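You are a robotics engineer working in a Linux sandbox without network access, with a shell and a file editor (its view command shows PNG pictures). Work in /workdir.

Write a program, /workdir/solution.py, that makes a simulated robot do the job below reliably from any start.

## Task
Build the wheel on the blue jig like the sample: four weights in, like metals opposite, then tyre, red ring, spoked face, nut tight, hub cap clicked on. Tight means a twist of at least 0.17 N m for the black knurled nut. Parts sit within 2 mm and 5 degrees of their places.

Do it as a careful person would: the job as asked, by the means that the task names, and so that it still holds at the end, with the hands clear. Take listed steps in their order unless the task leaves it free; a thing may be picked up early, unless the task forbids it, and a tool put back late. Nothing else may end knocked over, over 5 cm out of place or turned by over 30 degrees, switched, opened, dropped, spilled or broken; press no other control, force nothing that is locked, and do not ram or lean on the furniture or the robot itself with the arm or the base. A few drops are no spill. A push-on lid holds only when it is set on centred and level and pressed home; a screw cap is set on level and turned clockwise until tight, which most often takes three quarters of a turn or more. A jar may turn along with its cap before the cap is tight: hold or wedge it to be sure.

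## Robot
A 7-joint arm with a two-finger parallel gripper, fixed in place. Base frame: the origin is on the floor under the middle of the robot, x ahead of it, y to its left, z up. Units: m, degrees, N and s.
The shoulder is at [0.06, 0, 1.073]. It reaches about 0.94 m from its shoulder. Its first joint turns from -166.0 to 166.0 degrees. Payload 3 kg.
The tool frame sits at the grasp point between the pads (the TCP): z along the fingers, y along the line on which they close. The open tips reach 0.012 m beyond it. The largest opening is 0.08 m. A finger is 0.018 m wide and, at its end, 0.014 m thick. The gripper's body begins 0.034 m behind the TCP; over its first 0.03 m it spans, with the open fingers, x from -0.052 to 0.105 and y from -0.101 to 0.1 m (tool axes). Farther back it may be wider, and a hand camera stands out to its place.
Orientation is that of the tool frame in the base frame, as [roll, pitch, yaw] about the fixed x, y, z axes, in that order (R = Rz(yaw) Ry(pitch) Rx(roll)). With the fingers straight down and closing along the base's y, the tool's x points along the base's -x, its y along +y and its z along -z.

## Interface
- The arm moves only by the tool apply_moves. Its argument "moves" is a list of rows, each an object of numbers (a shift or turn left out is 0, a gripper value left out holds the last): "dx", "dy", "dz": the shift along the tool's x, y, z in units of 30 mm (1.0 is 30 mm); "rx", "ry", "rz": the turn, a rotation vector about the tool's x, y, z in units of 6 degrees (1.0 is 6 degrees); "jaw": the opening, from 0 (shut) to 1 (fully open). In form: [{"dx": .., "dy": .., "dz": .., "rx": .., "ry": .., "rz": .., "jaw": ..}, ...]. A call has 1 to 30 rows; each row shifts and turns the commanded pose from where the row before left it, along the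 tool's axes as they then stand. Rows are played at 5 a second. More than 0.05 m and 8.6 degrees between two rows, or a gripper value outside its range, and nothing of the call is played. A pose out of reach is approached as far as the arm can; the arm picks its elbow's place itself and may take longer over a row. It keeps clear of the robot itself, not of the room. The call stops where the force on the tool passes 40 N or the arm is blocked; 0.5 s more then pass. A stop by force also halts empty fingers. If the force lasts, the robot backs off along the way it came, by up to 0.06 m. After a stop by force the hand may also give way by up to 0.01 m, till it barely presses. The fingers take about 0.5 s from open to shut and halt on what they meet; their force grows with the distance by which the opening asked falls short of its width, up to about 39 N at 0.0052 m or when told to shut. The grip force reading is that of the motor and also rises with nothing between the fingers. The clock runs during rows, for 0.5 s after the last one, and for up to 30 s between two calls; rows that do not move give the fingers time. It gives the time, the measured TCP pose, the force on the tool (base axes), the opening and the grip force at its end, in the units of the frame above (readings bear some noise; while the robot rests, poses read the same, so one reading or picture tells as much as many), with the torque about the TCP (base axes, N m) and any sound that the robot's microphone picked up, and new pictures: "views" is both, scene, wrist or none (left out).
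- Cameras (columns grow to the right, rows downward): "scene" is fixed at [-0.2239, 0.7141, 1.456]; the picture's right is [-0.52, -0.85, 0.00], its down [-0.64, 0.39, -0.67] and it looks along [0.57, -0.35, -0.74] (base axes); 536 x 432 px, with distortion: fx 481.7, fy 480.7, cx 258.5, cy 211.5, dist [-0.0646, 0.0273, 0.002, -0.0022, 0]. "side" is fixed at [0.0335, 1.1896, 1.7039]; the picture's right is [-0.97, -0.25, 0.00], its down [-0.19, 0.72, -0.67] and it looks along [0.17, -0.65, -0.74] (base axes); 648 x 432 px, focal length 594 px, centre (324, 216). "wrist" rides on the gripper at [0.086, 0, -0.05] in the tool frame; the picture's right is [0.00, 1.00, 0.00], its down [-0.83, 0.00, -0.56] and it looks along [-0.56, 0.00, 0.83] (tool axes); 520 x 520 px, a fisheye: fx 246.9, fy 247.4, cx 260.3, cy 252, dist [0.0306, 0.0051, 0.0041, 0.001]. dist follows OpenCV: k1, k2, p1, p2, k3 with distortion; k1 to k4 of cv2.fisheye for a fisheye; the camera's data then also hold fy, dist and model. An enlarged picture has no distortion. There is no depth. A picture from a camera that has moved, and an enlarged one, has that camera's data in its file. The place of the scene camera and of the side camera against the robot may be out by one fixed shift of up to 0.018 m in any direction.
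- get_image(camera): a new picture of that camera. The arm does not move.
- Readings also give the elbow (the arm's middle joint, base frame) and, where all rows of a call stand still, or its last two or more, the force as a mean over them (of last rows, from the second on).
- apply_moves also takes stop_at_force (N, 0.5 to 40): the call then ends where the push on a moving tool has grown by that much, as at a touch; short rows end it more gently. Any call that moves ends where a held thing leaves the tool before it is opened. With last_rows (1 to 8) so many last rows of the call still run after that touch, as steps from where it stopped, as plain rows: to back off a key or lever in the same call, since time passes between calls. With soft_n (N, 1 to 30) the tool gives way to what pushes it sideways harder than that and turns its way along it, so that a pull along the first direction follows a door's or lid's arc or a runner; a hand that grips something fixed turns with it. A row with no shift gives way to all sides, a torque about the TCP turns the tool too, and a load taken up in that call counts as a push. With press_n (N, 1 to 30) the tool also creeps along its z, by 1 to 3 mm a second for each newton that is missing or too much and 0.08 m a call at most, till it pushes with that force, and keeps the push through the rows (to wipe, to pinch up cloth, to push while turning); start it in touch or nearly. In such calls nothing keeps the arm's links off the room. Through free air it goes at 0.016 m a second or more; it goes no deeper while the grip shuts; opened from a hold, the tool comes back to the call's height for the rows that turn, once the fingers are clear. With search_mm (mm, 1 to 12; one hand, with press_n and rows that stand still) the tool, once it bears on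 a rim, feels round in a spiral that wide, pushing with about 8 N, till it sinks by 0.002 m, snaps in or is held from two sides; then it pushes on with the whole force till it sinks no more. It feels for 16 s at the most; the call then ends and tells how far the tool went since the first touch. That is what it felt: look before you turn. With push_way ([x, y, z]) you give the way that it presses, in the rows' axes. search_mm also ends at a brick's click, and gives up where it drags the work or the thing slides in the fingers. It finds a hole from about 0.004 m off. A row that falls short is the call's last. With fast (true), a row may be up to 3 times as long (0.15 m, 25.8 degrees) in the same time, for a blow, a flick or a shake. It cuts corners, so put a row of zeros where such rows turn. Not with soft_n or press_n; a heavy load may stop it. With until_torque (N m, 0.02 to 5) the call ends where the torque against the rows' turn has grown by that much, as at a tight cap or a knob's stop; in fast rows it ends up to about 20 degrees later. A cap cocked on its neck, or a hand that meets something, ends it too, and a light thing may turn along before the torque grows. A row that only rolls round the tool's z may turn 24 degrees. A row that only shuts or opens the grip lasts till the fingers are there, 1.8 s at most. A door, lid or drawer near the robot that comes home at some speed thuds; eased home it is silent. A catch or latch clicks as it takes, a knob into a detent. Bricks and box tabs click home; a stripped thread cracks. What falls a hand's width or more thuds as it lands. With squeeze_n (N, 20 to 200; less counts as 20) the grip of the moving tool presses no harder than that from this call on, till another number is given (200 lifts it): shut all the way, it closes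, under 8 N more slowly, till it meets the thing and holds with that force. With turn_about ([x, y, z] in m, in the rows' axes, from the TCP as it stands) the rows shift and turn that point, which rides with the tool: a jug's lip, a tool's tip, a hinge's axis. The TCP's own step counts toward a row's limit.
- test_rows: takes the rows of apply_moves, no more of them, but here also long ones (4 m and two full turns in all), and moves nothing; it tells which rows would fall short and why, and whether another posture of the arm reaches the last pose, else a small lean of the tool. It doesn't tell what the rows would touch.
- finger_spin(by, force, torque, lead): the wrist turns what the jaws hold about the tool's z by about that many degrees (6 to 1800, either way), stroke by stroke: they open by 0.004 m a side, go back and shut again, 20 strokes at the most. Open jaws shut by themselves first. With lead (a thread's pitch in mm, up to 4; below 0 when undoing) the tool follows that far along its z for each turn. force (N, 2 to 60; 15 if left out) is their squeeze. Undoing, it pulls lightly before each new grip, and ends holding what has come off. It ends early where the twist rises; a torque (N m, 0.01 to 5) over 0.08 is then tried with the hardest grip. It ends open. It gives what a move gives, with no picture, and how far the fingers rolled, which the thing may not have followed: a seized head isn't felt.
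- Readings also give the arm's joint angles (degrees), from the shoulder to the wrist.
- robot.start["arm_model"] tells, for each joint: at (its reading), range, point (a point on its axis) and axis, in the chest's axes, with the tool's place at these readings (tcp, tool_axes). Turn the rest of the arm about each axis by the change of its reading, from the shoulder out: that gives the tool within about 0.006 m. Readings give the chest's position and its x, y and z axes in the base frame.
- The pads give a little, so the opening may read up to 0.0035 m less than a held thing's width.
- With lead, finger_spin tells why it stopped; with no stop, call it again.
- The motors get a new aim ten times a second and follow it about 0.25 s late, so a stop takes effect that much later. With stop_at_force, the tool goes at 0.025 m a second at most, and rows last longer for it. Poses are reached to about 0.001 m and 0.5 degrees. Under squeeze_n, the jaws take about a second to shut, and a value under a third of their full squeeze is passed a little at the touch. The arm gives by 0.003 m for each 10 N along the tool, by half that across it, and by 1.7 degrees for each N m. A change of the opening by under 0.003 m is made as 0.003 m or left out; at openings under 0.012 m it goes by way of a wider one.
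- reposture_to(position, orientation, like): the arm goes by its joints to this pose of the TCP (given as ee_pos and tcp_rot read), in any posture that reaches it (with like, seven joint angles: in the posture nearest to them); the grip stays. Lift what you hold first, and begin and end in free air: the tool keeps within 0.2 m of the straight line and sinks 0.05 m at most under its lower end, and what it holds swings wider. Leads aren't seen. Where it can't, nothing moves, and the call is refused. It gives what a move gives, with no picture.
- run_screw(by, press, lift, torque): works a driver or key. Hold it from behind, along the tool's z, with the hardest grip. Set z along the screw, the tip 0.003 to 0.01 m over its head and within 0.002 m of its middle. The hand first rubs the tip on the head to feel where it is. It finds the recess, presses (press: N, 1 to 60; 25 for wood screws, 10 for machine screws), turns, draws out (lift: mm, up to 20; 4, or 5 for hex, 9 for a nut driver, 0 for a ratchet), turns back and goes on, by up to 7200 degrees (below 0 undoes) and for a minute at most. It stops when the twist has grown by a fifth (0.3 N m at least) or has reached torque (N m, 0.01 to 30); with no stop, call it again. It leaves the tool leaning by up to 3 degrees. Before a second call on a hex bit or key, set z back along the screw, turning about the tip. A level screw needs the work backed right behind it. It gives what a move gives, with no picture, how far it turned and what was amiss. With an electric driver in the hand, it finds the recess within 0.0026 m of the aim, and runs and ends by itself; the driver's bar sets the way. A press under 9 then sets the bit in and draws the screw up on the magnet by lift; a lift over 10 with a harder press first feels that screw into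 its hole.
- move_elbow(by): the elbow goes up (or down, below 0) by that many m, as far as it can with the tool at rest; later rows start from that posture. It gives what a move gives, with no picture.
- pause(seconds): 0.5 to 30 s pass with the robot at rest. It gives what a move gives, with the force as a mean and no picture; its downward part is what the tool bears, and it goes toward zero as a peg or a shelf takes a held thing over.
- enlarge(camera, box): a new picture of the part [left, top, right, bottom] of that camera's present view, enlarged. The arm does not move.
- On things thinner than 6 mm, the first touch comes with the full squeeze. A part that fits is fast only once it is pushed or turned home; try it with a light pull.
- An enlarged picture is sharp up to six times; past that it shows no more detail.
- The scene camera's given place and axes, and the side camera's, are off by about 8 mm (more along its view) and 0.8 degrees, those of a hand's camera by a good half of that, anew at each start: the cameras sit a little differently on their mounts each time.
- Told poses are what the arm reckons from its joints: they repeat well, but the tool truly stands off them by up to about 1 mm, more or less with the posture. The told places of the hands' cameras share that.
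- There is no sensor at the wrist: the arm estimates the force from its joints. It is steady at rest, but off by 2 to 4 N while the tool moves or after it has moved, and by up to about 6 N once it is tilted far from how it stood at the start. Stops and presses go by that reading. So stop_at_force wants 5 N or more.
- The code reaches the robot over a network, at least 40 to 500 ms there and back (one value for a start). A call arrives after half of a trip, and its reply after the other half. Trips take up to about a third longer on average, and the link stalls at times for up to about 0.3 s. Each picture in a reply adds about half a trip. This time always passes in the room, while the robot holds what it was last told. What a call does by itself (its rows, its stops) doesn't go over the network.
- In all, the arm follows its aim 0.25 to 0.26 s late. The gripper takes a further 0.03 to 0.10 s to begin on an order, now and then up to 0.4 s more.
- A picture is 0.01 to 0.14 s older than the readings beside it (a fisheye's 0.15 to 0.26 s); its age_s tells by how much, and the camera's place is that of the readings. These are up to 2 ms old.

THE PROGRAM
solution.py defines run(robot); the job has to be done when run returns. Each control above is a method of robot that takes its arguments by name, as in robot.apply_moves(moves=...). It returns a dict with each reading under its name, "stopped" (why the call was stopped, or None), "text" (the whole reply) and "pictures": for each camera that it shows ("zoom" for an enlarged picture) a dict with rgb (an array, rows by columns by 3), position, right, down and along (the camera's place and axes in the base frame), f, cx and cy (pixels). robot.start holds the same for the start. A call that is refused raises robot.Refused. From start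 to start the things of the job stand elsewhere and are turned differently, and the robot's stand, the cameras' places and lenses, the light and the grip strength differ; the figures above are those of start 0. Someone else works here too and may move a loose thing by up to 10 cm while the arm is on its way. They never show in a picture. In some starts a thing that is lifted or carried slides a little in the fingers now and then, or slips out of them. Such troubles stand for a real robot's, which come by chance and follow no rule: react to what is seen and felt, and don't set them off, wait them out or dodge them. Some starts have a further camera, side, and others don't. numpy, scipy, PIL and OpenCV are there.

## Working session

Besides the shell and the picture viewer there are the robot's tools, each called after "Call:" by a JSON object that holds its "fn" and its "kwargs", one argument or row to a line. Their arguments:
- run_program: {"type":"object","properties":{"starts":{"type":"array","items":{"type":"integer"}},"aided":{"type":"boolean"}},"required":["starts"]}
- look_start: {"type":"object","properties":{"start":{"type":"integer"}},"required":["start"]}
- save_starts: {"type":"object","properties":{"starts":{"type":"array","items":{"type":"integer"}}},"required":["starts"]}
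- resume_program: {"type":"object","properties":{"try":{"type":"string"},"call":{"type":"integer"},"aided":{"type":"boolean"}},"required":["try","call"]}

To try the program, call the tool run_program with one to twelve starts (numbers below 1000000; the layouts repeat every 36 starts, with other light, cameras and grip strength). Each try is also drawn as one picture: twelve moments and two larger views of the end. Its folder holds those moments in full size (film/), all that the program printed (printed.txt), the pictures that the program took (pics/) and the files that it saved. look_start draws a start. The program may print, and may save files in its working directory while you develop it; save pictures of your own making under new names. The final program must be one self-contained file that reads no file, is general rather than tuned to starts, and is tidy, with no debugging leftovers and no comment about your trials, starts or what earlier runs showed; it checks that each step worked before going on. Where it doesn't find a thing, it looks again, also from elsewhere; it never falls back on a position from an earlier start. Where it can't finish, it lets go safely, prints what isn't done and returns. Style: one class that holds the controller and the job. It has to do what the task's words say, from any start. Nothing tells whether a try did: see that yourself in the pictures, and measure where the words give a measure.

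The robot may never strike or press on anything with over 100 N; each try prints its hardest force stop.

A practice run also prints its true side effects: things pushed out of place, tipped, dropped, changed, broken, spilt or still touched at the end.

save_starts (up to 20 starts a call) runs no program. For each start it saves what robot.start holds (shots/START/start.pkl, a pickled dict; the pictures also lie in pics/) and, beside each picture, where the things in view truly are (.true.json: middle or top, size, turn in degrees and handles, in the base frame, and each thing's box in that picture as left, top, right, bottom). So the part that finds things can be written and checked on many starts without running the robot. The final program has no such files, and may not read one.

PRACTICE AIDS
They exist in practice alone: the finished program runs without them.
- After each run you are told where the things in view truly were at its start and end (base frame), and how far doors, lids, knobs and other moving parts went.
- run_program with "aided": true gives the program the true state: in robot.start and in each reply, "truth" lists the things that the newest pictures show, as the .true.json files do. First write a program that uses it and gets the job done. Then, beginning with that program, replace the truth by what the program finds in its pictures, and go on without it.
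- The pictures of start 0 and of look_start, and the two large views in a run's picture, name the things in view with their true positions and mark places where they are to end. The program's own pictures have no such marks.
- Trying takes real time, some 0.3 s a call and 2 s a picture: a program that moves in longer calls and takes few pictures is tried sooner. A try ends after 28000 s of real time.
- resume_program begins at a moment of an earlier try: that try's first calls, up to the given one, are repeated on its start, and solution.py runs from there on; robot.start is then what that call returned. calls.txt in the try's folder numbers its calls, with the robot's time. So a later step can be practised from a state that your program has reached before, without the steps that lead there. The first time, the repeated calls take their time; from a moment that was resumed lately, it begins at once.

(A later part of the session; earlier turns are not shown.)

Call:
{"fn": "run_program", "kwargs": {
  "starts": [4014,4022,4013,4027,4000,4050,3997,3998,4001,4003,4004,4006]
}}

```text
start 4014: the program ran to its end; ended at 517 s after 336 calls; force stops 0; side effects: none; picture: runs/076_start4014/film.png
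truly, at the start (base frame, m): brass wheel weight middle [0.301, 0.6, 0.763], turned -98.0 degrees; brass wheel weight middle [0.23, 0.584, 0.763], turned -145.0 degrees; steel wheel weight middle [0.283, 0.688, 0.763], turned 117.0 degrees; steel wheel weight middle [0.308, 0.658, 0.767], turned 0.0 degrees; knobbly crawler tyre middle [0.286, 0.486, 0.768], turned 35.0 degrees; red bead ring middle [0.008, 0.587, 0.754], turned -65.0 degrees; spoked wheel face middle [0.111, 0.615, 0.754], turned 52.0 degrees; black knurled nut middle [0.123, 0.535, 0.757], turned 113.0 degrees; yellow hub cap middle [0.477, 0.601, 0.755], turned 78.0 degrees; wooden weight block middle [0.257, 0.658, 0.756], turned 0.0 degrees; fresh cell middle [0.06, 0.75, 0.759], turned 0.0 degrees; fresh cell middle [0.041, 0.75, 0.759], turned 0.0 degrees; fresh cell middle [0.079, 0.75, 0.759], turned 0.0 degrees; fresh cell middle [0.098, 0.75, 0.759], turned 0.0 degrees; cell tray middle [0.07, 0.75, 0.759], turned 0.0 degrees
truly, at the end (base frame, m): brass wheel weight middle [0.41, 0.62, 0.794], turned -80.0 degrees; brass wheel weight middle [0.379, 0.621, 0.794], turned -158.0 degrees; steel wheel weight middle [0.394, 0.604, 0.794], turned 128.0 degrees; steel wheel weight middle [0.395, 0.636, 0.794], turned -52.0 degrees; knobbly crawler tyre middle [0.394, 0.62, 0.794], turned 35.0 degrees; red bead ring middle [0.394, 0.62, 0.812], turned -97.0 degrees; spoked wheel face middle [0.394, 0.62, 0.816], turned 26.0 degrees; black knurled nut middle [0.395, 0.62, 0.827], turned 35.0 degrees; yellow hub cap middle [0.395, 0.62, 0.836], turned -122.0 degrees; grey rim barrel middle [0.395, 0.62, 0.799], turned 0.0 degrees; wooden weight block middle [0.257, 0.658, 0.756], turned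 0.0 degrees; sample sign middle [0.56, 0.575, 0.763], turned 0.0 degrees; finished sample wheel middle [0.56, 0.67, 0.788], turned 0.0 degrees; steel parts dish middle [0.28, 0.785, 0.771], turned 0.0 degrees; parts scale tare button middle [0.555, 0.784, 0.769], slid to -0.0 (shut 0.0, open 0.002); parts scale middle [0.5, 0.87, 0.759], turned 0.0 degrees
truly, parts that move: brake knob turns from -120 (shut) to 120 (open) degrees: -0 at the start, -0 to -0 on the way, -0 at the end; top amber parts case right latch turns from 0 (shut) to 90 (open) degrees: -0 at the start, -0 to -0 on the way, -0 at the end; middle amber parts case right latch turns from 0 (shut) to 90 (open) degrees: -0 at the start, -0 to -0 on the way, -0 at the end; parts scale tare button slides from 0 (shut) to 2 (open) mm: -0 at the start, -0 to -0 on the way, -0 at the end
The wheel is built.

start 4022: the program ran to its end; ended at 769 s after 386 calls; force stops 0; side effects: none; picture: runs/076_start4022/film.png
truly, at the start (base frame, m): brass wheel weight middle [0.176, 0.633, 0.763], turned -76.0 degrees; brass wheel weight middle [0.308, 0.839, 0.763], turned -169.0 degrees; steel wheel weight middle [0.23, 0.684, 0.763], turned 44.0 degrees; steel wheel weight middle [0.275, 0.629, 0.763], turned -176.0 degrees; knobbly crawler tyre middle [0.308, 0.711, 0.768], turned 177.0 degrees; red bead ring middle [0.168, 0.777, 0.754], turned -108.0 degrees; spoked wheel face middle [0.332, 0.606, 0.754], turned 138.0 degrees; black knurled nut middle [0.065, 0.73, 0.757], turned 141.0 degrees; yellow hub cap middle [0.209, 0.644, 0.755], turned 7.0 degrees
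truly, at the end (base frame, m): brass wheel weight middle [0.46, 0.77, 0.794], turned -78.0 degrees; brass wheel weight middle [0.428, 0.77, 0.794], turned 110.0 degrees; steel wheel weight middle [0.445, 0.754, 0.794], turned -61.0 degrees; steel wheel weight middle [0.444, 0.786, 0.794], turned 68.0 degrees; knobbly crawler tyre middle [0.444, 0.77, 0.794], turned -166.0 degrees; red bead ring middle [0.444, 0.77, 0.812], turned -88.0 degrees; spoked wheel face middle [0.444, 0.77, 0.816], turned 178.0 degrees; black knurled nut middle [0.445, 0.77, 0.827], turned 83.0 degrees; yellow hub cap middle [0.445, 0.77, 0.836], turned 31.0 degrees; grey rim barrel middle [0.445, 0.77, 0.799], turned 1.0 degrees; wooden weight block middle [0.307, 0.808, 0.756], turned 0.0 degrees; sample sign middle [0.61, 0.725, 0.763], turned 0.0 degrees; finished sample wheel middle [0.61, 0.82, 0.788], turned 0.0 degrees; steel parts dish middle [0.33, 0.935, 0.771], turned 0.0 degrees; parts scale tare button middle [0.605, 0.934, 0.769], slid to -0.0 (shut 0.0, open 0.002); parts scale middle [0.55, 1.02, 0.759], turned 0.0 degrees
truly, parts that move: brake knob turns from -120 (shut) to 120 (open) degrees: -0 at the start, -0 to -0 on the way, -0 at the end; steering trim knob turns from -120 (shut) to 120 (open) degrees: -0 at the start, -0 to -0 on the way, -0 at the end; steering rate knob turns from -120 (shut) to 120 (open) degrees: -0 at the start, -0 to -0 on the way, -0 at the end; throttle rate knob turns from -120 (shut) to 120 (open) degrees: -0 at the start, -0 to -0 on the way, -0 at the end; parts scale tare button slides from 0 (shut) to 2 (open) mm: -0 at the start, -0 to -0 on the way, -0 at the end
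Trying again: the fingers didn't close on the red ring
The wheel is built.

start 4013: the program ran to its end; ended at 494 s after 336 calls; force stops 0; side effects: none; picture: runs/076_start4013/film.png
truly, at the start (base frame, m): brass wheel weight middle [0.08, 0.714, 0.763], turned 104.0 degrees; brass wheel weight middle [0.261, 0.786, 0.763], turned -19.0 degrees; steel wheel weight middle [0.043, 0.613, 0.763], turned 36.0 degrees; steel wheel weight middle [0.082, 0.551, 0.763], turned -7.0 degrees; knobbly crawler tyre middle [0.267, 0.635, 0.768], turned 0.0 degrees; red bead ring middle [0.156, 0.597, 0.754], turned 7.0 degrees; spoked wheel face middle [0.143, 0.713, 0.754], turned 75.0 degrees; black knurled nut middle [0.234, 0.553, 0.757], turned 91.0 degrees; yellow hub cap middle [0.216, 0.713, 0.755], turned 25.0 degrees
truly, at the end (base frame, m): brass wheel weight middle [0.379, 0.721, 0.794], turned 78.0 degrees; brass wheel weight middle [0.411, 0.72, 0.794], turned -109.0 degrees; steel wheel weight middle [0.395, 0.705, 0.794], turned -78.0 degrees; steel wheel weight middle [0.396, 0.736, 0.794], turned 50.0 degrees; knobbly crawler tyre middle [0.395, 0.721, 0.794], turned -11.0 degrees; red bead ring middle [0.395, 0.721, 0.812], turned -41.0 degrees; spoked wheel face middle [0.395, 0.721, 0.816], turned 43.0 degrees; black knurled nut middle [0.395, 0.72, 0.827], turned -1.0 degrees; yellow hub cap middle [0.395, 0.72, 0.836], turned -5.0 degrees; grey rim barrel middle [0.395, 0.72, 0.799], turned -1.0 degrees; wooden weight block middle [0.257, 0.758, 0.756], turned 0.0 degrees; sample sign middle [0.56, 0.675, 0.763], turned 0.0 degrees; finished sample wheel middle [0.56, 0.77, 0.788], turned 0.0 degrees;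 steel parts dish middle [0.28, 0.885, 0.771], turned 0.0 degrees; parts scale tare button middle [0.555, 0.884, 0.769], slid to -0.0 (shut 0.0, open 0.002); parts scale middle [0.5, 0.97, 0.759], turned 0.0 degrees
truly, parts that move: brake knob turns from -120 (shut) to 120 (open) degrees: -0 at the start, -0 to -0 on the way, -0 at the end; throttle rate knob turns from -120 (shut) to 120 (open) degrees: -0 at the start, -0 to -0 on the way, -0 at the end; steering rate knob turns from -120 (shut) to 120 (open) degrees: -0 at the start, -0 to -0 on the way, -0 at the end; parts scale tare button slides from 0 (shut) to 2 (open) mm: -0 at the start, -0 to -0 on the way, -0 at the end
The wheel is built.

start 4027: the program ran to its end; ended at 546 s after 339 calls; force stops 0; side effects: none; picture: runs/076_start4027/film.png
truly, at the start (base frame, m): brass wheel weight middle [0.077, 0.701, 0.763], turned 14.0 degrees; brass wheel weight middle [0.26, 0.581, 0.763], turned 165.0 degrees; steel wheel weight middle [0.204, 0.651, 0.763], turned -7.0 degrees; steel wheel weight middle [0.168, 0.671, 0.763], turned -42.0 degrees; knobbly crawler tyre middle [0.282, 0.663, 0.768], turned -8.0 degrees; red bead ring middle [0.067, 0.643, 0.754], turned 91.0 degrees; spoked wheel face middle [0.137, 0.76, 0.754], turned -11.0 degrees; black knurled nut middle [0.396, 0.805, 0.757], turned 133.0 degrees; yellow hub cap middle [0.307, 0.561, 0.755], turned -118.0 degrees; grey rim barrel middle [0.395, 0.72, 0.799], turned 0.0 degrees; wooden weight block middle [0.257, 0.758, 0.756], turned 0.0 degrees
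truly, at the end (base frame, m): brass wheel weight middle [0.379, 0.721, 0.794], turned -17.0 degrees; brass wheel weight middle [0.41, 0.72, 0.794], turned 157.0 degrees; steel wheel weight middle [0.395, 0.736, 0.794], turned 59.0 degrees; steel wheel weight middle [0.394, 0.704, 0.794], turned -150.0 degrees; knobbly crawler tyre middle [0.395, 0.72, 0.794], turned -15.0 degrees; red bead ring middle [0.395, 0.72, 0.812], turned 28.0 degrees; spoked wheel face middle [0.395, 0.72, 0.816], turned 38.0 degrees; black knurled nut middle [0.395, 0.72, 0.827], turned 174.0 degrees; yellow hub cap middle [0.395, 0.72, 0.836], turned -108.0 degrees; grey rim barrel middle [0.395, 0.72, 0.799], turned 0.0 degrees; wooden weight block middle [0.257, 0.758, 0.756], turned 0.0 degrees; sample sign middle [0.56, 0.675, 0.763], turned 0.0 degrees; finished sample wheel middle [0.56, 0.77, 0.788], turned 0.0 degrees; steel parts dish middle [0.28, 0.885, 0.771], turned 0.0 degrees; parts scale tare button middle [0.555, 0.884, 0.769], slid to -0.0 (shut 0.0, open 0.002); parts scale middle [0.5, 0.97, 0.759], turned 0.0 degrees
truly, parts that move: brake knob turns from -120 (shut) to 120 (open) degrees: -0 at the start, -0 to -0 on the way, -0 at the end; steering rate knob turns from -120 (shut) to 120 (open) degrees: -0 at the start, -0 to -0 on the way, -0 at the end; throttle rate knob turns from -120 (shut) to 120 (open) degrees: -0 at the start, -0 to -0 on the way, -0 at the end; throttle trim knob turns from -120 (shut) to 120 (open) degrees: -0 at the start, -0 to -0 on the way, -0 at the end; steering trim knob turns from -120 (shut) to 120 (open) degrees: -0 at the start, -0 to -0 on the way, -0 at the end; parts scale tare button slides from 0 (shut) to 2 (open)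 mm: -0 at the start, -0 to -0 on the way, -0 at the end
Trying again: the hand met something beside the nut
The wheel is built.

start 4000: the program ran to its end; ended at 601 s after 399 calls; force stops 0; side effects: none; picture: runs/076_start4000/film.png
truly, at the start (base frame, m): brass wheel weight middle [0.075, 0.557, 0.763], turned 88.0 degrees; brass wheel weight middle [0.074, 0.677, 0.763], turned 148.0 degrees; steel wheel weight middle [0.09, 0.636, 0.763], turned -91.0 degrees; steel wheel weight middle [0.162, 0.665, 0.763], turned -160.0 degrees; knobbly crawler tyre middle [0.282, 0.552, 0.768], turned -35.0 degrees; red bead ring middle [0.111, 0.495, 0.754], turned -74.0 degrees; spoked wheel face middle [0.163, 0.608, 0.754], turned 0.0 degrees; black knurled nut middle [0.392, 0.463, 0.757], turned -76.0 degrees; yellow hub cap middle [0.393, 0.724, 0.755], turned -176.0 degrees; grey rim barrel middle [0.395, 0.62, 0.799], turned 0.0 degrees; wooden weight block middle [0.257, 0.658, 0.756], turned 0.0 degrees
truly, at the end (base frame, m): brass wheel weight middle [0.41, 0.62, 0.794], turned 63.0 degrees; brass wheel weight middle [0.379, 0.621, 0.794], turned 103.0 degrees; steel wheel weight middle [0.394, 0.604, 0.794], turned 150.0 degrees; steel wheel weight middle [0.395, 0.636, 0.794], turned 83.0 degrees; knobbly crawler tyre middle [0.394, 0.621, 0.794], turned -50.0 degrees; red bead ring middle [0.394, 0.621, 0.812], turned -101.0 degrees; spoked wheel face middle [0.394, 0.621, 0.816], turned -22.0 degrees; black knurled nut middle [0.395, 0.62, 0.827], turned -125.0 degrees; yellow hub cap middle [0.395, 0.62, 0.836], turned 127.0 degrees; grey rim barrel middle [0.395, 0.62, 0.799], turned -1.0 degrees; wooden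 weight block middle [0.257, 0.658, 0.756], turned 0.0 degrees; sample sign middle [0.56, 0.575, 0.763], turned 0.0 degrees; finished sample wheel middle [0.56, 0.67, 0.788], turned 0.0 degrees; steel parts dish middle [0.28, 0.785, 0.771], turned 0.0 degrees; parts scale tare button middle [0.555, 0.784, 0.769], slid to -0.0 (shut 0.0, open 0.002); parts scale middle [0.5, 0.87, 0.759], turned 0.0 degrees
truly, parts that move: brake knob turns from -120 (shut) to 120 (open) degrees: -0 at the start, -0 to -0 on the way, -0 at the end; top amber parts case right latch turns from 0 (shut) to 90 (open) degrees: -0 at the start, -0 to -0 on the way, -0 at the end; middle amber parts case right latch turns from 0 (shut) to 90 (open) degrees: -0 at the start, -0 to -0 on the way, -0 at the end; parts scale tare button slides from 0 (shut) to 2 (open) mm: -0 at the start, -0 to -0 on the way, -0 at the end
The wheel is built.

start 4050: the program ran to its end; ended at 455 s after 309 calls; force stops 0; side effects: none; picture: runs/076_start4050/film.png
truly, at the start (base frame, m): brass wheel weight middle [0.301, 0.6, 0.763], turned -98.0 degrees; brass wheel weight middle [0.23, 0.584, 0.763], turned -145.0 degrees; steel wheel weight middle [0.283, 0.688, 0.763], turned 117.0 degrees; steel wheel weight middle [0.308, 0.658, 0.767], turned 0.0 degrees; knobbly crawler tyre middle [0.286, 0.486, 0.768], turned 35.0 degrees; red bead ring middle [0.008, 0.587, 0.754], turned -65.0 degrees; spoked wheel face middle [0.111, 0.615, 0.754], turned 52.0 degrees; black knurled nut middle [0.123, 0.535, 0.757], turned 113.0 degrees; yellow hub cap middle [0.477, 0.601, 0.755], turned 78.0 degrees; grey rim barrel middle [0.395, 0.62, 0.799], turned 0.0 degrees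; wooden weight block middle [0.257, 0.658, 0.756], turned 0.0 degrees; sample sign middle [0.56, 0.575, 0.763], turned 0.0 degrees; finished sample wheel middle [0.56, 0.67, 0.788], turned 0.0 degrees
truly, at the end (base frame, m): brass wheel weight middle [0.411, 0.62, 0.794], turned -93.0 degrees; brass wheel weight middle [0.38, 0.62, 0.794], turned -156.0 degrees; steel wheel weight middle [0.395, 0.604, 0.794], turned 108.0 degrees; steel wheel weight middle [0.396, 0.636, 0.794], turned -48.0 degrees; knobbly crawler tyre middle [0.396, 0.62, 0.794], turned 36.0 degrees; red bead ring middle [0.396, 0.62, 0.812], turned -102.0 degrees; spoked wheel face middle [0.396, 0.62, 0.816], turned 26.0 degrees; black knurled nut middle [0.395, 0.62, 0.827], turned 6.0 degrees; yellow hub cap middle [0.395, 0.62, 0.836], turned -124.0 degrees; grey rim barrel middle [0.395, 0.62, 0.799], turned 0.0 degrees; wooden weight block middle [0.257, 0.658, 0.756], turned 0.0 degrees; sample sign middle [0.56, 0.575, 0.763], turned 0.0 degrees; finished sample wheel middle [0.56, 0.67, 0.788], turned 0.0 degrees; steel parts dish middle [0.28, 0.785, 0.771], turned 0.0 degrees; parts scale tare button middle [0.555, 0.784, 0.769], slid to -0.0 (shut 0.0, open 0.002); parts scale middle [0.5, 0.87, 0.759], turned 0.0 degrees
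truly, parts that move: brake knob turns from -120 (shut) to 120 (open) degrees: -0 at the start, -0 to -0 on the way, -0 at the end; top amber parts case right latch turns from 0 (shut) to 90 (open) degrees: -0 at the start, -0 to -0 on the way, -0 at the end; middle amber parts case right latch turns from 0 (shut) to 90 (open) degrees: -0 at the start, -0 to -0 on the way, -0 at the end; parts scale tare button slides from 0 (shut) to 2 (open) mm: -0 at the start, -0 to -0 on the way, -0 at the end
The wheel is built.

start 3997: the program ran to its end; ended at 472 s after 351 calls; force stops 0; side effects: none; picture: runs/076_start3997/film.png
truly, at the start (base frame, m): brass wheel weight middle [0.227, 0.646, 0.763], turned 71.0 degrees; brass wheel weight middle [0.299, 0.497, 0.763], turned -95.0 degrees; steel wheel weight middle [0.225, 0.506, 0.763], turned 137.0 degrees; steel wheel weight middle [0.245, 0.738, 0.763], turned -11.0 degrees; knobbly crawler tyre middle [0.385, 0.615, 0.768], turned -80.0 degrees; red bead ring middle [0.216, 0.569, 0.754], turned -8.0 degrees; spoked wheel face middle [0.178, 0.675, 0.754], turned -1.0 degrees; black knurled nut middle [0.359, 0.506, 0.757], turned -37.0 degrees; yellow hub cap middle [0.514, 0.504, 0.755], turned -160.0 degrees; fresh cell middle [0.141, 0.8, 0.759], turned 0.0 degrees; transmitter middle [-0.17, 0.855, 0.846], turned -31.0 degrees; fresh cell middle [0.16, 0.8, 0.759], turned 0.0 degrees; cell tray middle [0.17, 0.8, 0.759], turned 0.0 degrees; fresh cell middle [0.179, 0.8, 0.759], turned 0.0 degrees; fresh cell middle [0.198, 0.8, 0.759], turned 0.0 degrees; steering wheel middle [-0.175, 0.896, 0.902], turned to -0.0 degrees (shut 0.0, open 35.0)
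truly, at the end (base frame, m): brass wheel weight middle [0.511, 0.67, 0.794], turned 34.0 degrees; brass wheel weight middle [0.479, 0.67, 0.794], turned -97.0 degrees; steel wheel weight middle [0.495, 0.654, 0.794], turned -109.0 degrees; steel wheel weight middle [0.495, 0.686, 0.794], turned -110.0 degrees; knobbly crawler tyre middle [0.496, 0.671, 0.794], turned -90.0 degrees; red bead ring middle [0.496, 0.67, 0.812], turned -27.0 degrees; spoked wheel face middle [0.496, 0.67, 0.816], turned -51.0 degrees; black knurled nut middle [0.495, 0.67, 0.827], turned -129.0 degrees; yellow hub cap middle [0.495, 0.67, 0.836], turned -180.0 degrees; grey rim barrel middle [0.495, 0.67, 0.799], turned 0.0 degrees; wooden weight block middle [0.357, 0.708, 0.756], turned 0.0 degrees; sample sign middle [0.66, 0.625, 0.763], turned 0.0 degrees; finished sample wheel middle [0.66, 0.72, 0.788], turned 0.0 degrees; steel parts dish middle [0.38, 0.835, 0.771], turned 0.0 degrees; parts scale tare button middle [0.655, 0.834, 0.769], slid to -0.0 (shut 0.0, open 0.002); parts scale middle [0.6, 0.92, 0.759], turned 0.0 degrees
truly, parts that move: steering wheel turns from 0 (shut) to 35 (open) degrees: -0 at the start, -0 to -0 on the way, -0 at the end; brake knob turns from -120 (shut) to 120 (open) degrees: -0 at the start, -0 to -0 on the way, -0 at the end; throttle rate knob turns from -120 (shut) to 120 (open) degrees: -0 at the start, -0 to -0 on the way, -0 at the end; parts scale tare button slides from 0 (shut) to 2 (open) mm: -0 at the start, -0 to -0 on the way, -0 at the end; card flap turns from -15 (shut) to 120 (open) degrees: -0 at the start, -0 to -0 on the way, -0 at the end
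Trying again: the steel weight slipped out of the fingers
The wheel is built.

start 3998: the program ran to its end; ended at 520 s after 327 calls; force stops 0; side effects: none; picture: runs/076_start3998/film.png
truly, at the start (base frame, m): brass wheel weight middle [0.038, 0.423, 0.763], turned 107.0 degrees; brass wheel weight middle [0.202, 0.397, 0.763], turned -120.0 degrees; steel wheel weight middle [0.021, 0.467, 0.763], turned 118.0 degrees; steel wheel weight middle [0.174, 0.435, 0.763], turned 39.0 degrees; knobbly crawler tyre middle [0.226, 0.511, 0.768], turned -89.0 degrees; red bead ring middle [0.118, 0.426, 0.754], turned 8.0 degrees; spoked wheel face middle [0.127, 0.546, 0.754], turned -107.0 degrees; black knurled nut middle [0.309, 0.446, 0.757], turned -159.0 degrees; yellow hub cap middle [0.384, 0.413, 0.755], turned 64.0 degrees; wooden weight block middle [0.207, 0.608, 0.756], turned 0.0 degrees; grey rim barrel middle [0.345, 0.57, 0.799], turned 0.0 degrees
truly, at the end (base frame, m): brass wheel weight middle [0.329, 0.57, 0.794], turned 71.0 degrees; brass wheel weight middle [0.361, 0.57, 0.794], turned -130.0 degrees; steel wheel weight middle [0.345, 0.554, 0.794], turned -4.0 degrees; steel wheel weight middle [0.345, 0.586, 0.794], turned -72.0 degrees; knobbly crawler tyre middle [0.345, 0.57, 0.794], turned -95.0 degrees; red bead ring middle [0.346, 0.57, 0.812], turned -12.0 degrees; spoked wheel face middle [0.345, 0.569, 0.816], turned -126.0 degrees; black knurled nut middle [0.345, 0.57, 0.827], turned 117.0 degrees; yellow hub cap middle [0.345, 0.57, 0.836], turned 59.0 degrees; grey rim barrel middle [0.345, 0.57, 0.799], turned 0.0 degrees; wooden weight block middle [0.207, 0.608, 0.756], turned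 0.0 degrees; sample sign middle [0.51, 0.525, 0.763], turned 0.0 degrees; finished sample wheel middle [0.51, 0.62, 0.788], turned 0.0 degrees; steel parts dish middle [0.23, 0.735, 0.771], turned 0.0 degrees; parts scale tare button middle [0.505, 0.734, 0.769], slid to -0.0 (shut 0.0, open 0.002); parts scale middle [0.45, 0.82, 0.759], turned 0.0 degrees
truly, parts that move: top amber parts case right latch turns from 0 (shut) to 90 (open) degrees: -0 at the start, -0 to -0 on the way, -0 at the end; middle amber parts case right latch turns from 0 (shut) to 90 (open) degrees: -0 at the start, -0 to -0 on the way, -0 at the end; parts scale tare button slides from 0 (shut) to 2 (open) mm: -0 at the start, -0 to -0 on the way, -0 at the end
Trying again: the hub cap is no longer where it was
The wheel is built.

start 4001: the program ran to its end; ended at 656 s after 381 calls; force stops 0; side effects: none; picture: runs/076_start4001/film.png
truly, at the start (base frame, m): brass wheel weight middle [0.133, 0.659, 0.763], turned -107.0 degrees; brass wheel weight middle [0.147, 0.6, 0.763], turned 162.0 degrees; steel wheel weight middle [0.305, 0.602, 0.763], turned -27.0 degrees; steel wheel weight middle [0.206, 0.605, 0.763], turned 177.0 degrees; knobbly crawler tyre middle [0.26, 0.688, 0.768], turned -3.0 degrees; red bead ring middle [0.039, 0.628, 0.754], turned -93.0 degrees; spoked wheel face middle [0.129, 0.713, 0.754], turned -179.0 degrees; black knurled nut middle [0.147, 0.784, 0.757], turned -44.0 degrees; yellow hub cap middle [0.44, 0.686, 0.755], turned 101.0 degrees
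truly, at the end (base frame, m): brass wheel weight middle [0.379, 0.77, 0.794], turned -114.0 degrees; brass wheel weight middle [0.412, 0.77, 0.794], turned 175.0 degrees; steel wheel weight middle [0.396, 0.787, 0.794], turned 46.0 degrees; steel wheel weight middle [0.396, 0.754, 0.794], turned -120.0 degrees; knobbly crawler tyre middle [0.396, 0.771, 0.794], turned -4.0 degrees; red bead ring middle [0.396, 0.771, 0.812], turned -87.0 degrees; spoked wheel face middle [0.396, 0.771, 0.816], turned -168.0 degrees; black knurled nut middle [0.395, 0.77, 0.827], turned -107.0 degrees; yellow hub cap middle [0.395, 0.77, 0.836], turned 63.0 degrees; grey rim barrel middle [0.395, 0.77, 0.799], turned 0.0 degrees; wooden weight block middle [0.257, 0.808, 0.756], turned 0.0 degrees; sample sign middle [0.56, 0.725, 0.763], turned 0.0 degrees; finished sample wheel middle [0.56, 0.82, 0.788], turned 0.0 degrees; steel parts dish middle [0.28, 0.935, 0.771], turned 0.0 degrees; parts scale tare button middle [0.555, 0.934, 0.769], slid to -0.0 (shut 0.0, open 0.002); parts scale middle [0.5, 1.02, 0.759], turned 0.0 degrees
truly, parts that move: brake knob turns from -120 (shut) to 120 (open) degrees: -0 at the start, -0 to -0 on the way, -0 at the end; steering rate knob turns from -120 (shut) to 120 (open) degrees: -0 at the start, -0 to -0 on the way, -0 at the end; throttle rate knob turns from -120 (shut) to 120 (open) degrees: -0 at the start, -0 to -0 on the way, -0 at the end; parts scale tare button slides from 0 (shut) to 2 (open) mm: -0 at the start, -0 to -0 on the way, -0 at the end
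The wheel is built.

start 4003: the program ran to its end; ended at 485 s after 306 calls; force stops 0; side effects: none; picture: runs/076_start4003/film.png
truly, at the start (base frame, m): brass wheel weight middle [0.262, 0.622, 0.763], turned -35.0 degrees; brass wheel weight middle [0.309, 0.514, 0.763], turned -66.0 degrees; steel wheel weight middle [0.153, 0.599, 0.763], turned -16.0 degrees; steel wheel weight middle [0.284, 0.711, 0.763], turned 2.0 degrees; knobbly crawler tyre middle [0.387, 0.562, 0.768], turned -7.0 degrees; red bead ring middle [0.232, 0.528, 0.754], turned 97.0 degrees; spoked wheel face middle [0.219, 0.688, 0.754], turned -47.0 degrees; black knurled nut middle [0.346, 0.659, 0.757], turned 2.0 degrees; yellow hub cap middle [0.408, 0.66, 0.755], turned 84.0 degrees; brake knob middle [-0.124, 0.816, 0.909], turned to -0.0 degrees (shut -120.0, open 120.0); steering rate knob middle [-0.143, 0.828, 0.919], turned to -0.0 degrees (shut -120.0, open 120.0); throttle rate knob middle [-0.133, 0.844, 0.919], turned to -0.0 degrees (shut -120.0, open 120.0); steering trim knob middle [-0.162, 0.839, 0.929], turned to -0.0 degrees (shut -120.0, open 120.0); throttle trim knob middle [-0.153, 0.856, 0.929], turned to -0.0 degrees (shut -120.0, open 120.0)
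truly, at the end (base frame, m): brass wheel weight middle [0.511, 0.67, 0.794], turned -45.0 degrees; brass wheel weight middle [0.479, 0.671, 0.794], turned -73.0 degrees; steel wheel weight middle [0.495, 0.654, 0.794], turned -127.0 degrees; steel wheel weight middle [0.496, 0.686, 0.794], turned -101.0 degrees; knobbly crawler tyre middle [0.496, 0.67, 0.794], turned -9.0 degrees; red bead ring middle [0.496, 0.67, 0.812], turned 52.0 degrees; spoked wheel face middle [0.496, 0.67, 0.816], turned -115.0 degrees; black knurled nut middle [0.495, 0.67, 0.827], turned 177.0 degrees; yellow hub cap middle [0.495, 0.67, 0.836], turned 101.0 degrees; grey rim barrel middle [0.495, 0.67, 0.799], turned 0.0 degrees; wooden weight block middle [0.357, 0.708, 0.756], turned 0.0 degrees; sample sign middle [0.66, 0.625, 0.763], turned 0.0 degrees; finished sample wheel middle [0.66, 0.72, 0.788], turned 0.0 degrees; steel parts dish middle [0.38, 0.835, 0.771], turned 0.0 degrees; parts scale tare button middle [0.655, 0.834, 0.769], slid to -0.0 (shut 0.0, open 0.002); fresh cell middle [0.198, 0.8, 0.759], turned 0.0 degrees
truly, parts that move: brake knob turns from -120 (shut) to 120 (open) degrees: -0 at the start, -0 to -0 on the way, -0 at the end; steering rate knob turns from -120 (shut) to 120 (open) degrees: -0 at the start, -0 to -0 on the way, -0 at the end; throttle rate knob turns from -120 (shut) to 120 (open) degrees: -0 at the start, -0 to -0 on the way, -0 at the end; steering trim knob turns from -120 (shut) to 120 (open) degrees: -0 at the start, -0 to -0 on the way, -0 at the end; throttle trim knob turns from -120 (shut) to 120 (open) degrees: -0 at the start, -0 to -0 on the way, -0 at the end; parts scale tare button slides from 0 (shut) to 2 (open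) mm: -0 at the start, -0 to -0 on the way, -0 at the end
The wheel is built.

start 4004: the program ran to its end; ended at 583 s after 321 calls; force stops 0; side effects: none; picture: runs/076_start4004/film.png
truly, at the start (base frame, m): brass wheel weight middle [0.21, 0.672, 0.763], turned -139.0 degrees; brass wheel weight middle [0.134, 0.513, 0.763], turned -141.0 degrees; steel wheel weight middle [0.187, 0.64, 0.763], turned 153.0 degrees; steel wheel weight middle [0.308, 0.708, 0.767], turned 0.0 degrees; knobbly crawler tyre middle [0.236, 0.543, 0.768], turned 10.0 degrees; red bead ring middle [0.064, 0.587, 0.754], turned -149.0 degrees; spoked wheel face middle [0.135, 0.705, 0.754], turned -25.0 degrees; black knurled nut middle [0.416, 0.745, 0.757], turned 15.0 degrees; yellow hub cap middle [0.427, 0.559, 0.755], turned -132.0 degrees; wooden weight block middle [0.257, 0.708, 0.756], turned 0.0 degrees
truly, at the end (base frame, m): brass wheel weight middle [0.412, 0.67, 0.794], turned -157.0 degrees; brass wheel weight middle [0.379, 0.67, 0.794], turned -165.0 degrees; steel wheel weight middle [0.395, 0.654, 0.794], turned 42.0 degrees; steel wheel weight middle [0.396, 0.686, 0.794], turned -49.0 degrees; knobbly crawler tyre middle [0.396, 0.67, 0.794], turned 1.0 degrees; red bead ring middle [0.395, 0.67, 0.812], turned -176.0 degrees; spoked wheel face middle [0.395, 0.67, 0.816], turned -25.0 degrees; black knurled nut middle [0.395, 0.67, 0.827], turned -107.0 degrees; yellow hub cap middle [0.395, 0.67, 0.836], turned -95.0 degrees; grey rim barrel middle [0.395, 0.67, 0.799], turned -1.0 degrees; wooden weight block middle [0.257, 0.708, 0.756], turned 0.0 degrees; sample sign middle [0.56, 0.625, 0.763], turned 0.0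 degrees; finished sample wheel middle [0.56, 0.72, 0.788], turned 0.0 degrees; steel parts dish middle [0.28, 0.835, 0.771], turned 0.0 degrees; parts scale tare button middle [0.555, 0.834, 0.769], slid to -0.0 (shut 0.0, open 0.002); parts scale middle [0.5, 0.92, 0.759], turned 0.0 degrees
truly, parts that move: brake knob turns from -120 (shut) to 120 (open) degrees: -0 at the start, -0 to -0 on the way, -0 at the end; top amber parts case right latch turns from 0 (shut) to 90 (open) degrees: -0 at the start, -0 to -0 on the way, -0 at the end; parts scale tare button slides from 0 (shut) to 2 (open) mm: -0 at the start, -0 to -0 on the way, -0 at the end
The wheel is built.

start 4006: the program ran to its end; ended at 404 s after 305 calls; force stops 0; side effects: none; picture: runs/076_start4006/film.png
truly, at the start (base frame, m): brass wheel weight middle [0.276, 0.592, 0.763], turned 124.0 degrees; brass wheel weight middle [0.374, 0.592, 0.763], turned 101.0 degrees; steel wheel weight middle [0.203, 0.511, 0.763], turned 126.0 degrees; steel wheel weight middle [0.264, 0.445, 0.763], turned -81.0 degrees; knobbly crawler tyre middle [0.375, 0.511, 0.768], turned 2.0 degrees; red bead ring middle [0.268, 0.523, 0.754], turned 65.0 degrees; spoked wheel face middle [0.144, 0.508, 0.754], turned -114.0 degrees; black knurled nut middle [0.197, 0.595, 0.757], turned -16.0 degrees; yellow hub cap middle [0.564, 0.486, 0.755], turned -53.0 degrees; wooden weight block middle [0.357, 0.658, 0.756], turned 0.0 degrees; fresh cell middle [0.141, 0.75, 0.759], turned 0.0 degrees; fresh cell middle [0.16, 0.75, 0.759], turned 0.0 degrees; fresh cell middle [0.179, 0.75, 0.759], turned 0.0 degrees; fresh cell middle [0.198, 0.75, 0.759], turned 0.0 degrees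; cell tray middle [0.17, 0.75, 0.759], turned 0.0 degrees
truly, at the end (base frame, m): brass wheel weight middle [0.479, 0.62, 0.794], turned 113.0 degrees; brass wheel weight middle [0.511, 0.62, 0.794], turned 64.0 degrees; steel wheel weight middle [0.495, 0.604, 0.794], turned 23.0 degrees; steel wheel weight middle [0.495, 0.636, 0.794], turned -177.0 degrees; knobbly crawler tyre middle [0.495, 0.62, 0.794], turned -2.0 degrees; red bead ring middle [0.495, 0.62, 0.812], turned 51.0 degrees; spoked wheel face middle [0.495, 0.62, 0.816], turned -143.0 degrees; black knurled nut middle [0.495, 0.62, 0.827], turned -110.0 degrees; yellow hub cap middle [0.495, 0.62, 0.836], turned -44.0 degrees; grey rim barrel middle [0.495, 0.62, 0.799], turned 1.0 degrees; wooden weight block middle [0.357, 0.658, 0.756], turned 0.0 degrees; sample sign middle [0.66, 0.575, 0.763], turned 0.0 degrees; finished sample wheel middle [0.66, 0.67, 0.788], turned 0.0 degrees; steel parts dish middle [0.38, 0.785, 0.771], turned 0.0 degrees; parts scale tare button middle [0.655, 0.784, 0.769], slid to -0.0 (shut 0.0, open 0.002); fresh cell middle [0.198, 0.75, 0.759], turned 0.0 degrees
truly, parts that move: brake knob turns from -120 (shut) to 120 (open) degrees: -0 at the start, -0 to -0 on the way, -0 at the end; top amber parts case right latch turns from 0 (shut) to 90 (open) degrees: -0 at the start, -0 to -0 on the way, -0 at the end; middle amber parts case right latch turns from 0 (shut) to 90 (open) degrees: -0 at the start, -0 to -0 on the way, -0 at the end; parts scale tare button slides from 0 (shut) to 2 (open) mm: -0 at the start, -0 to -0 on the way, -0 at the end
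The wheel is built.
```

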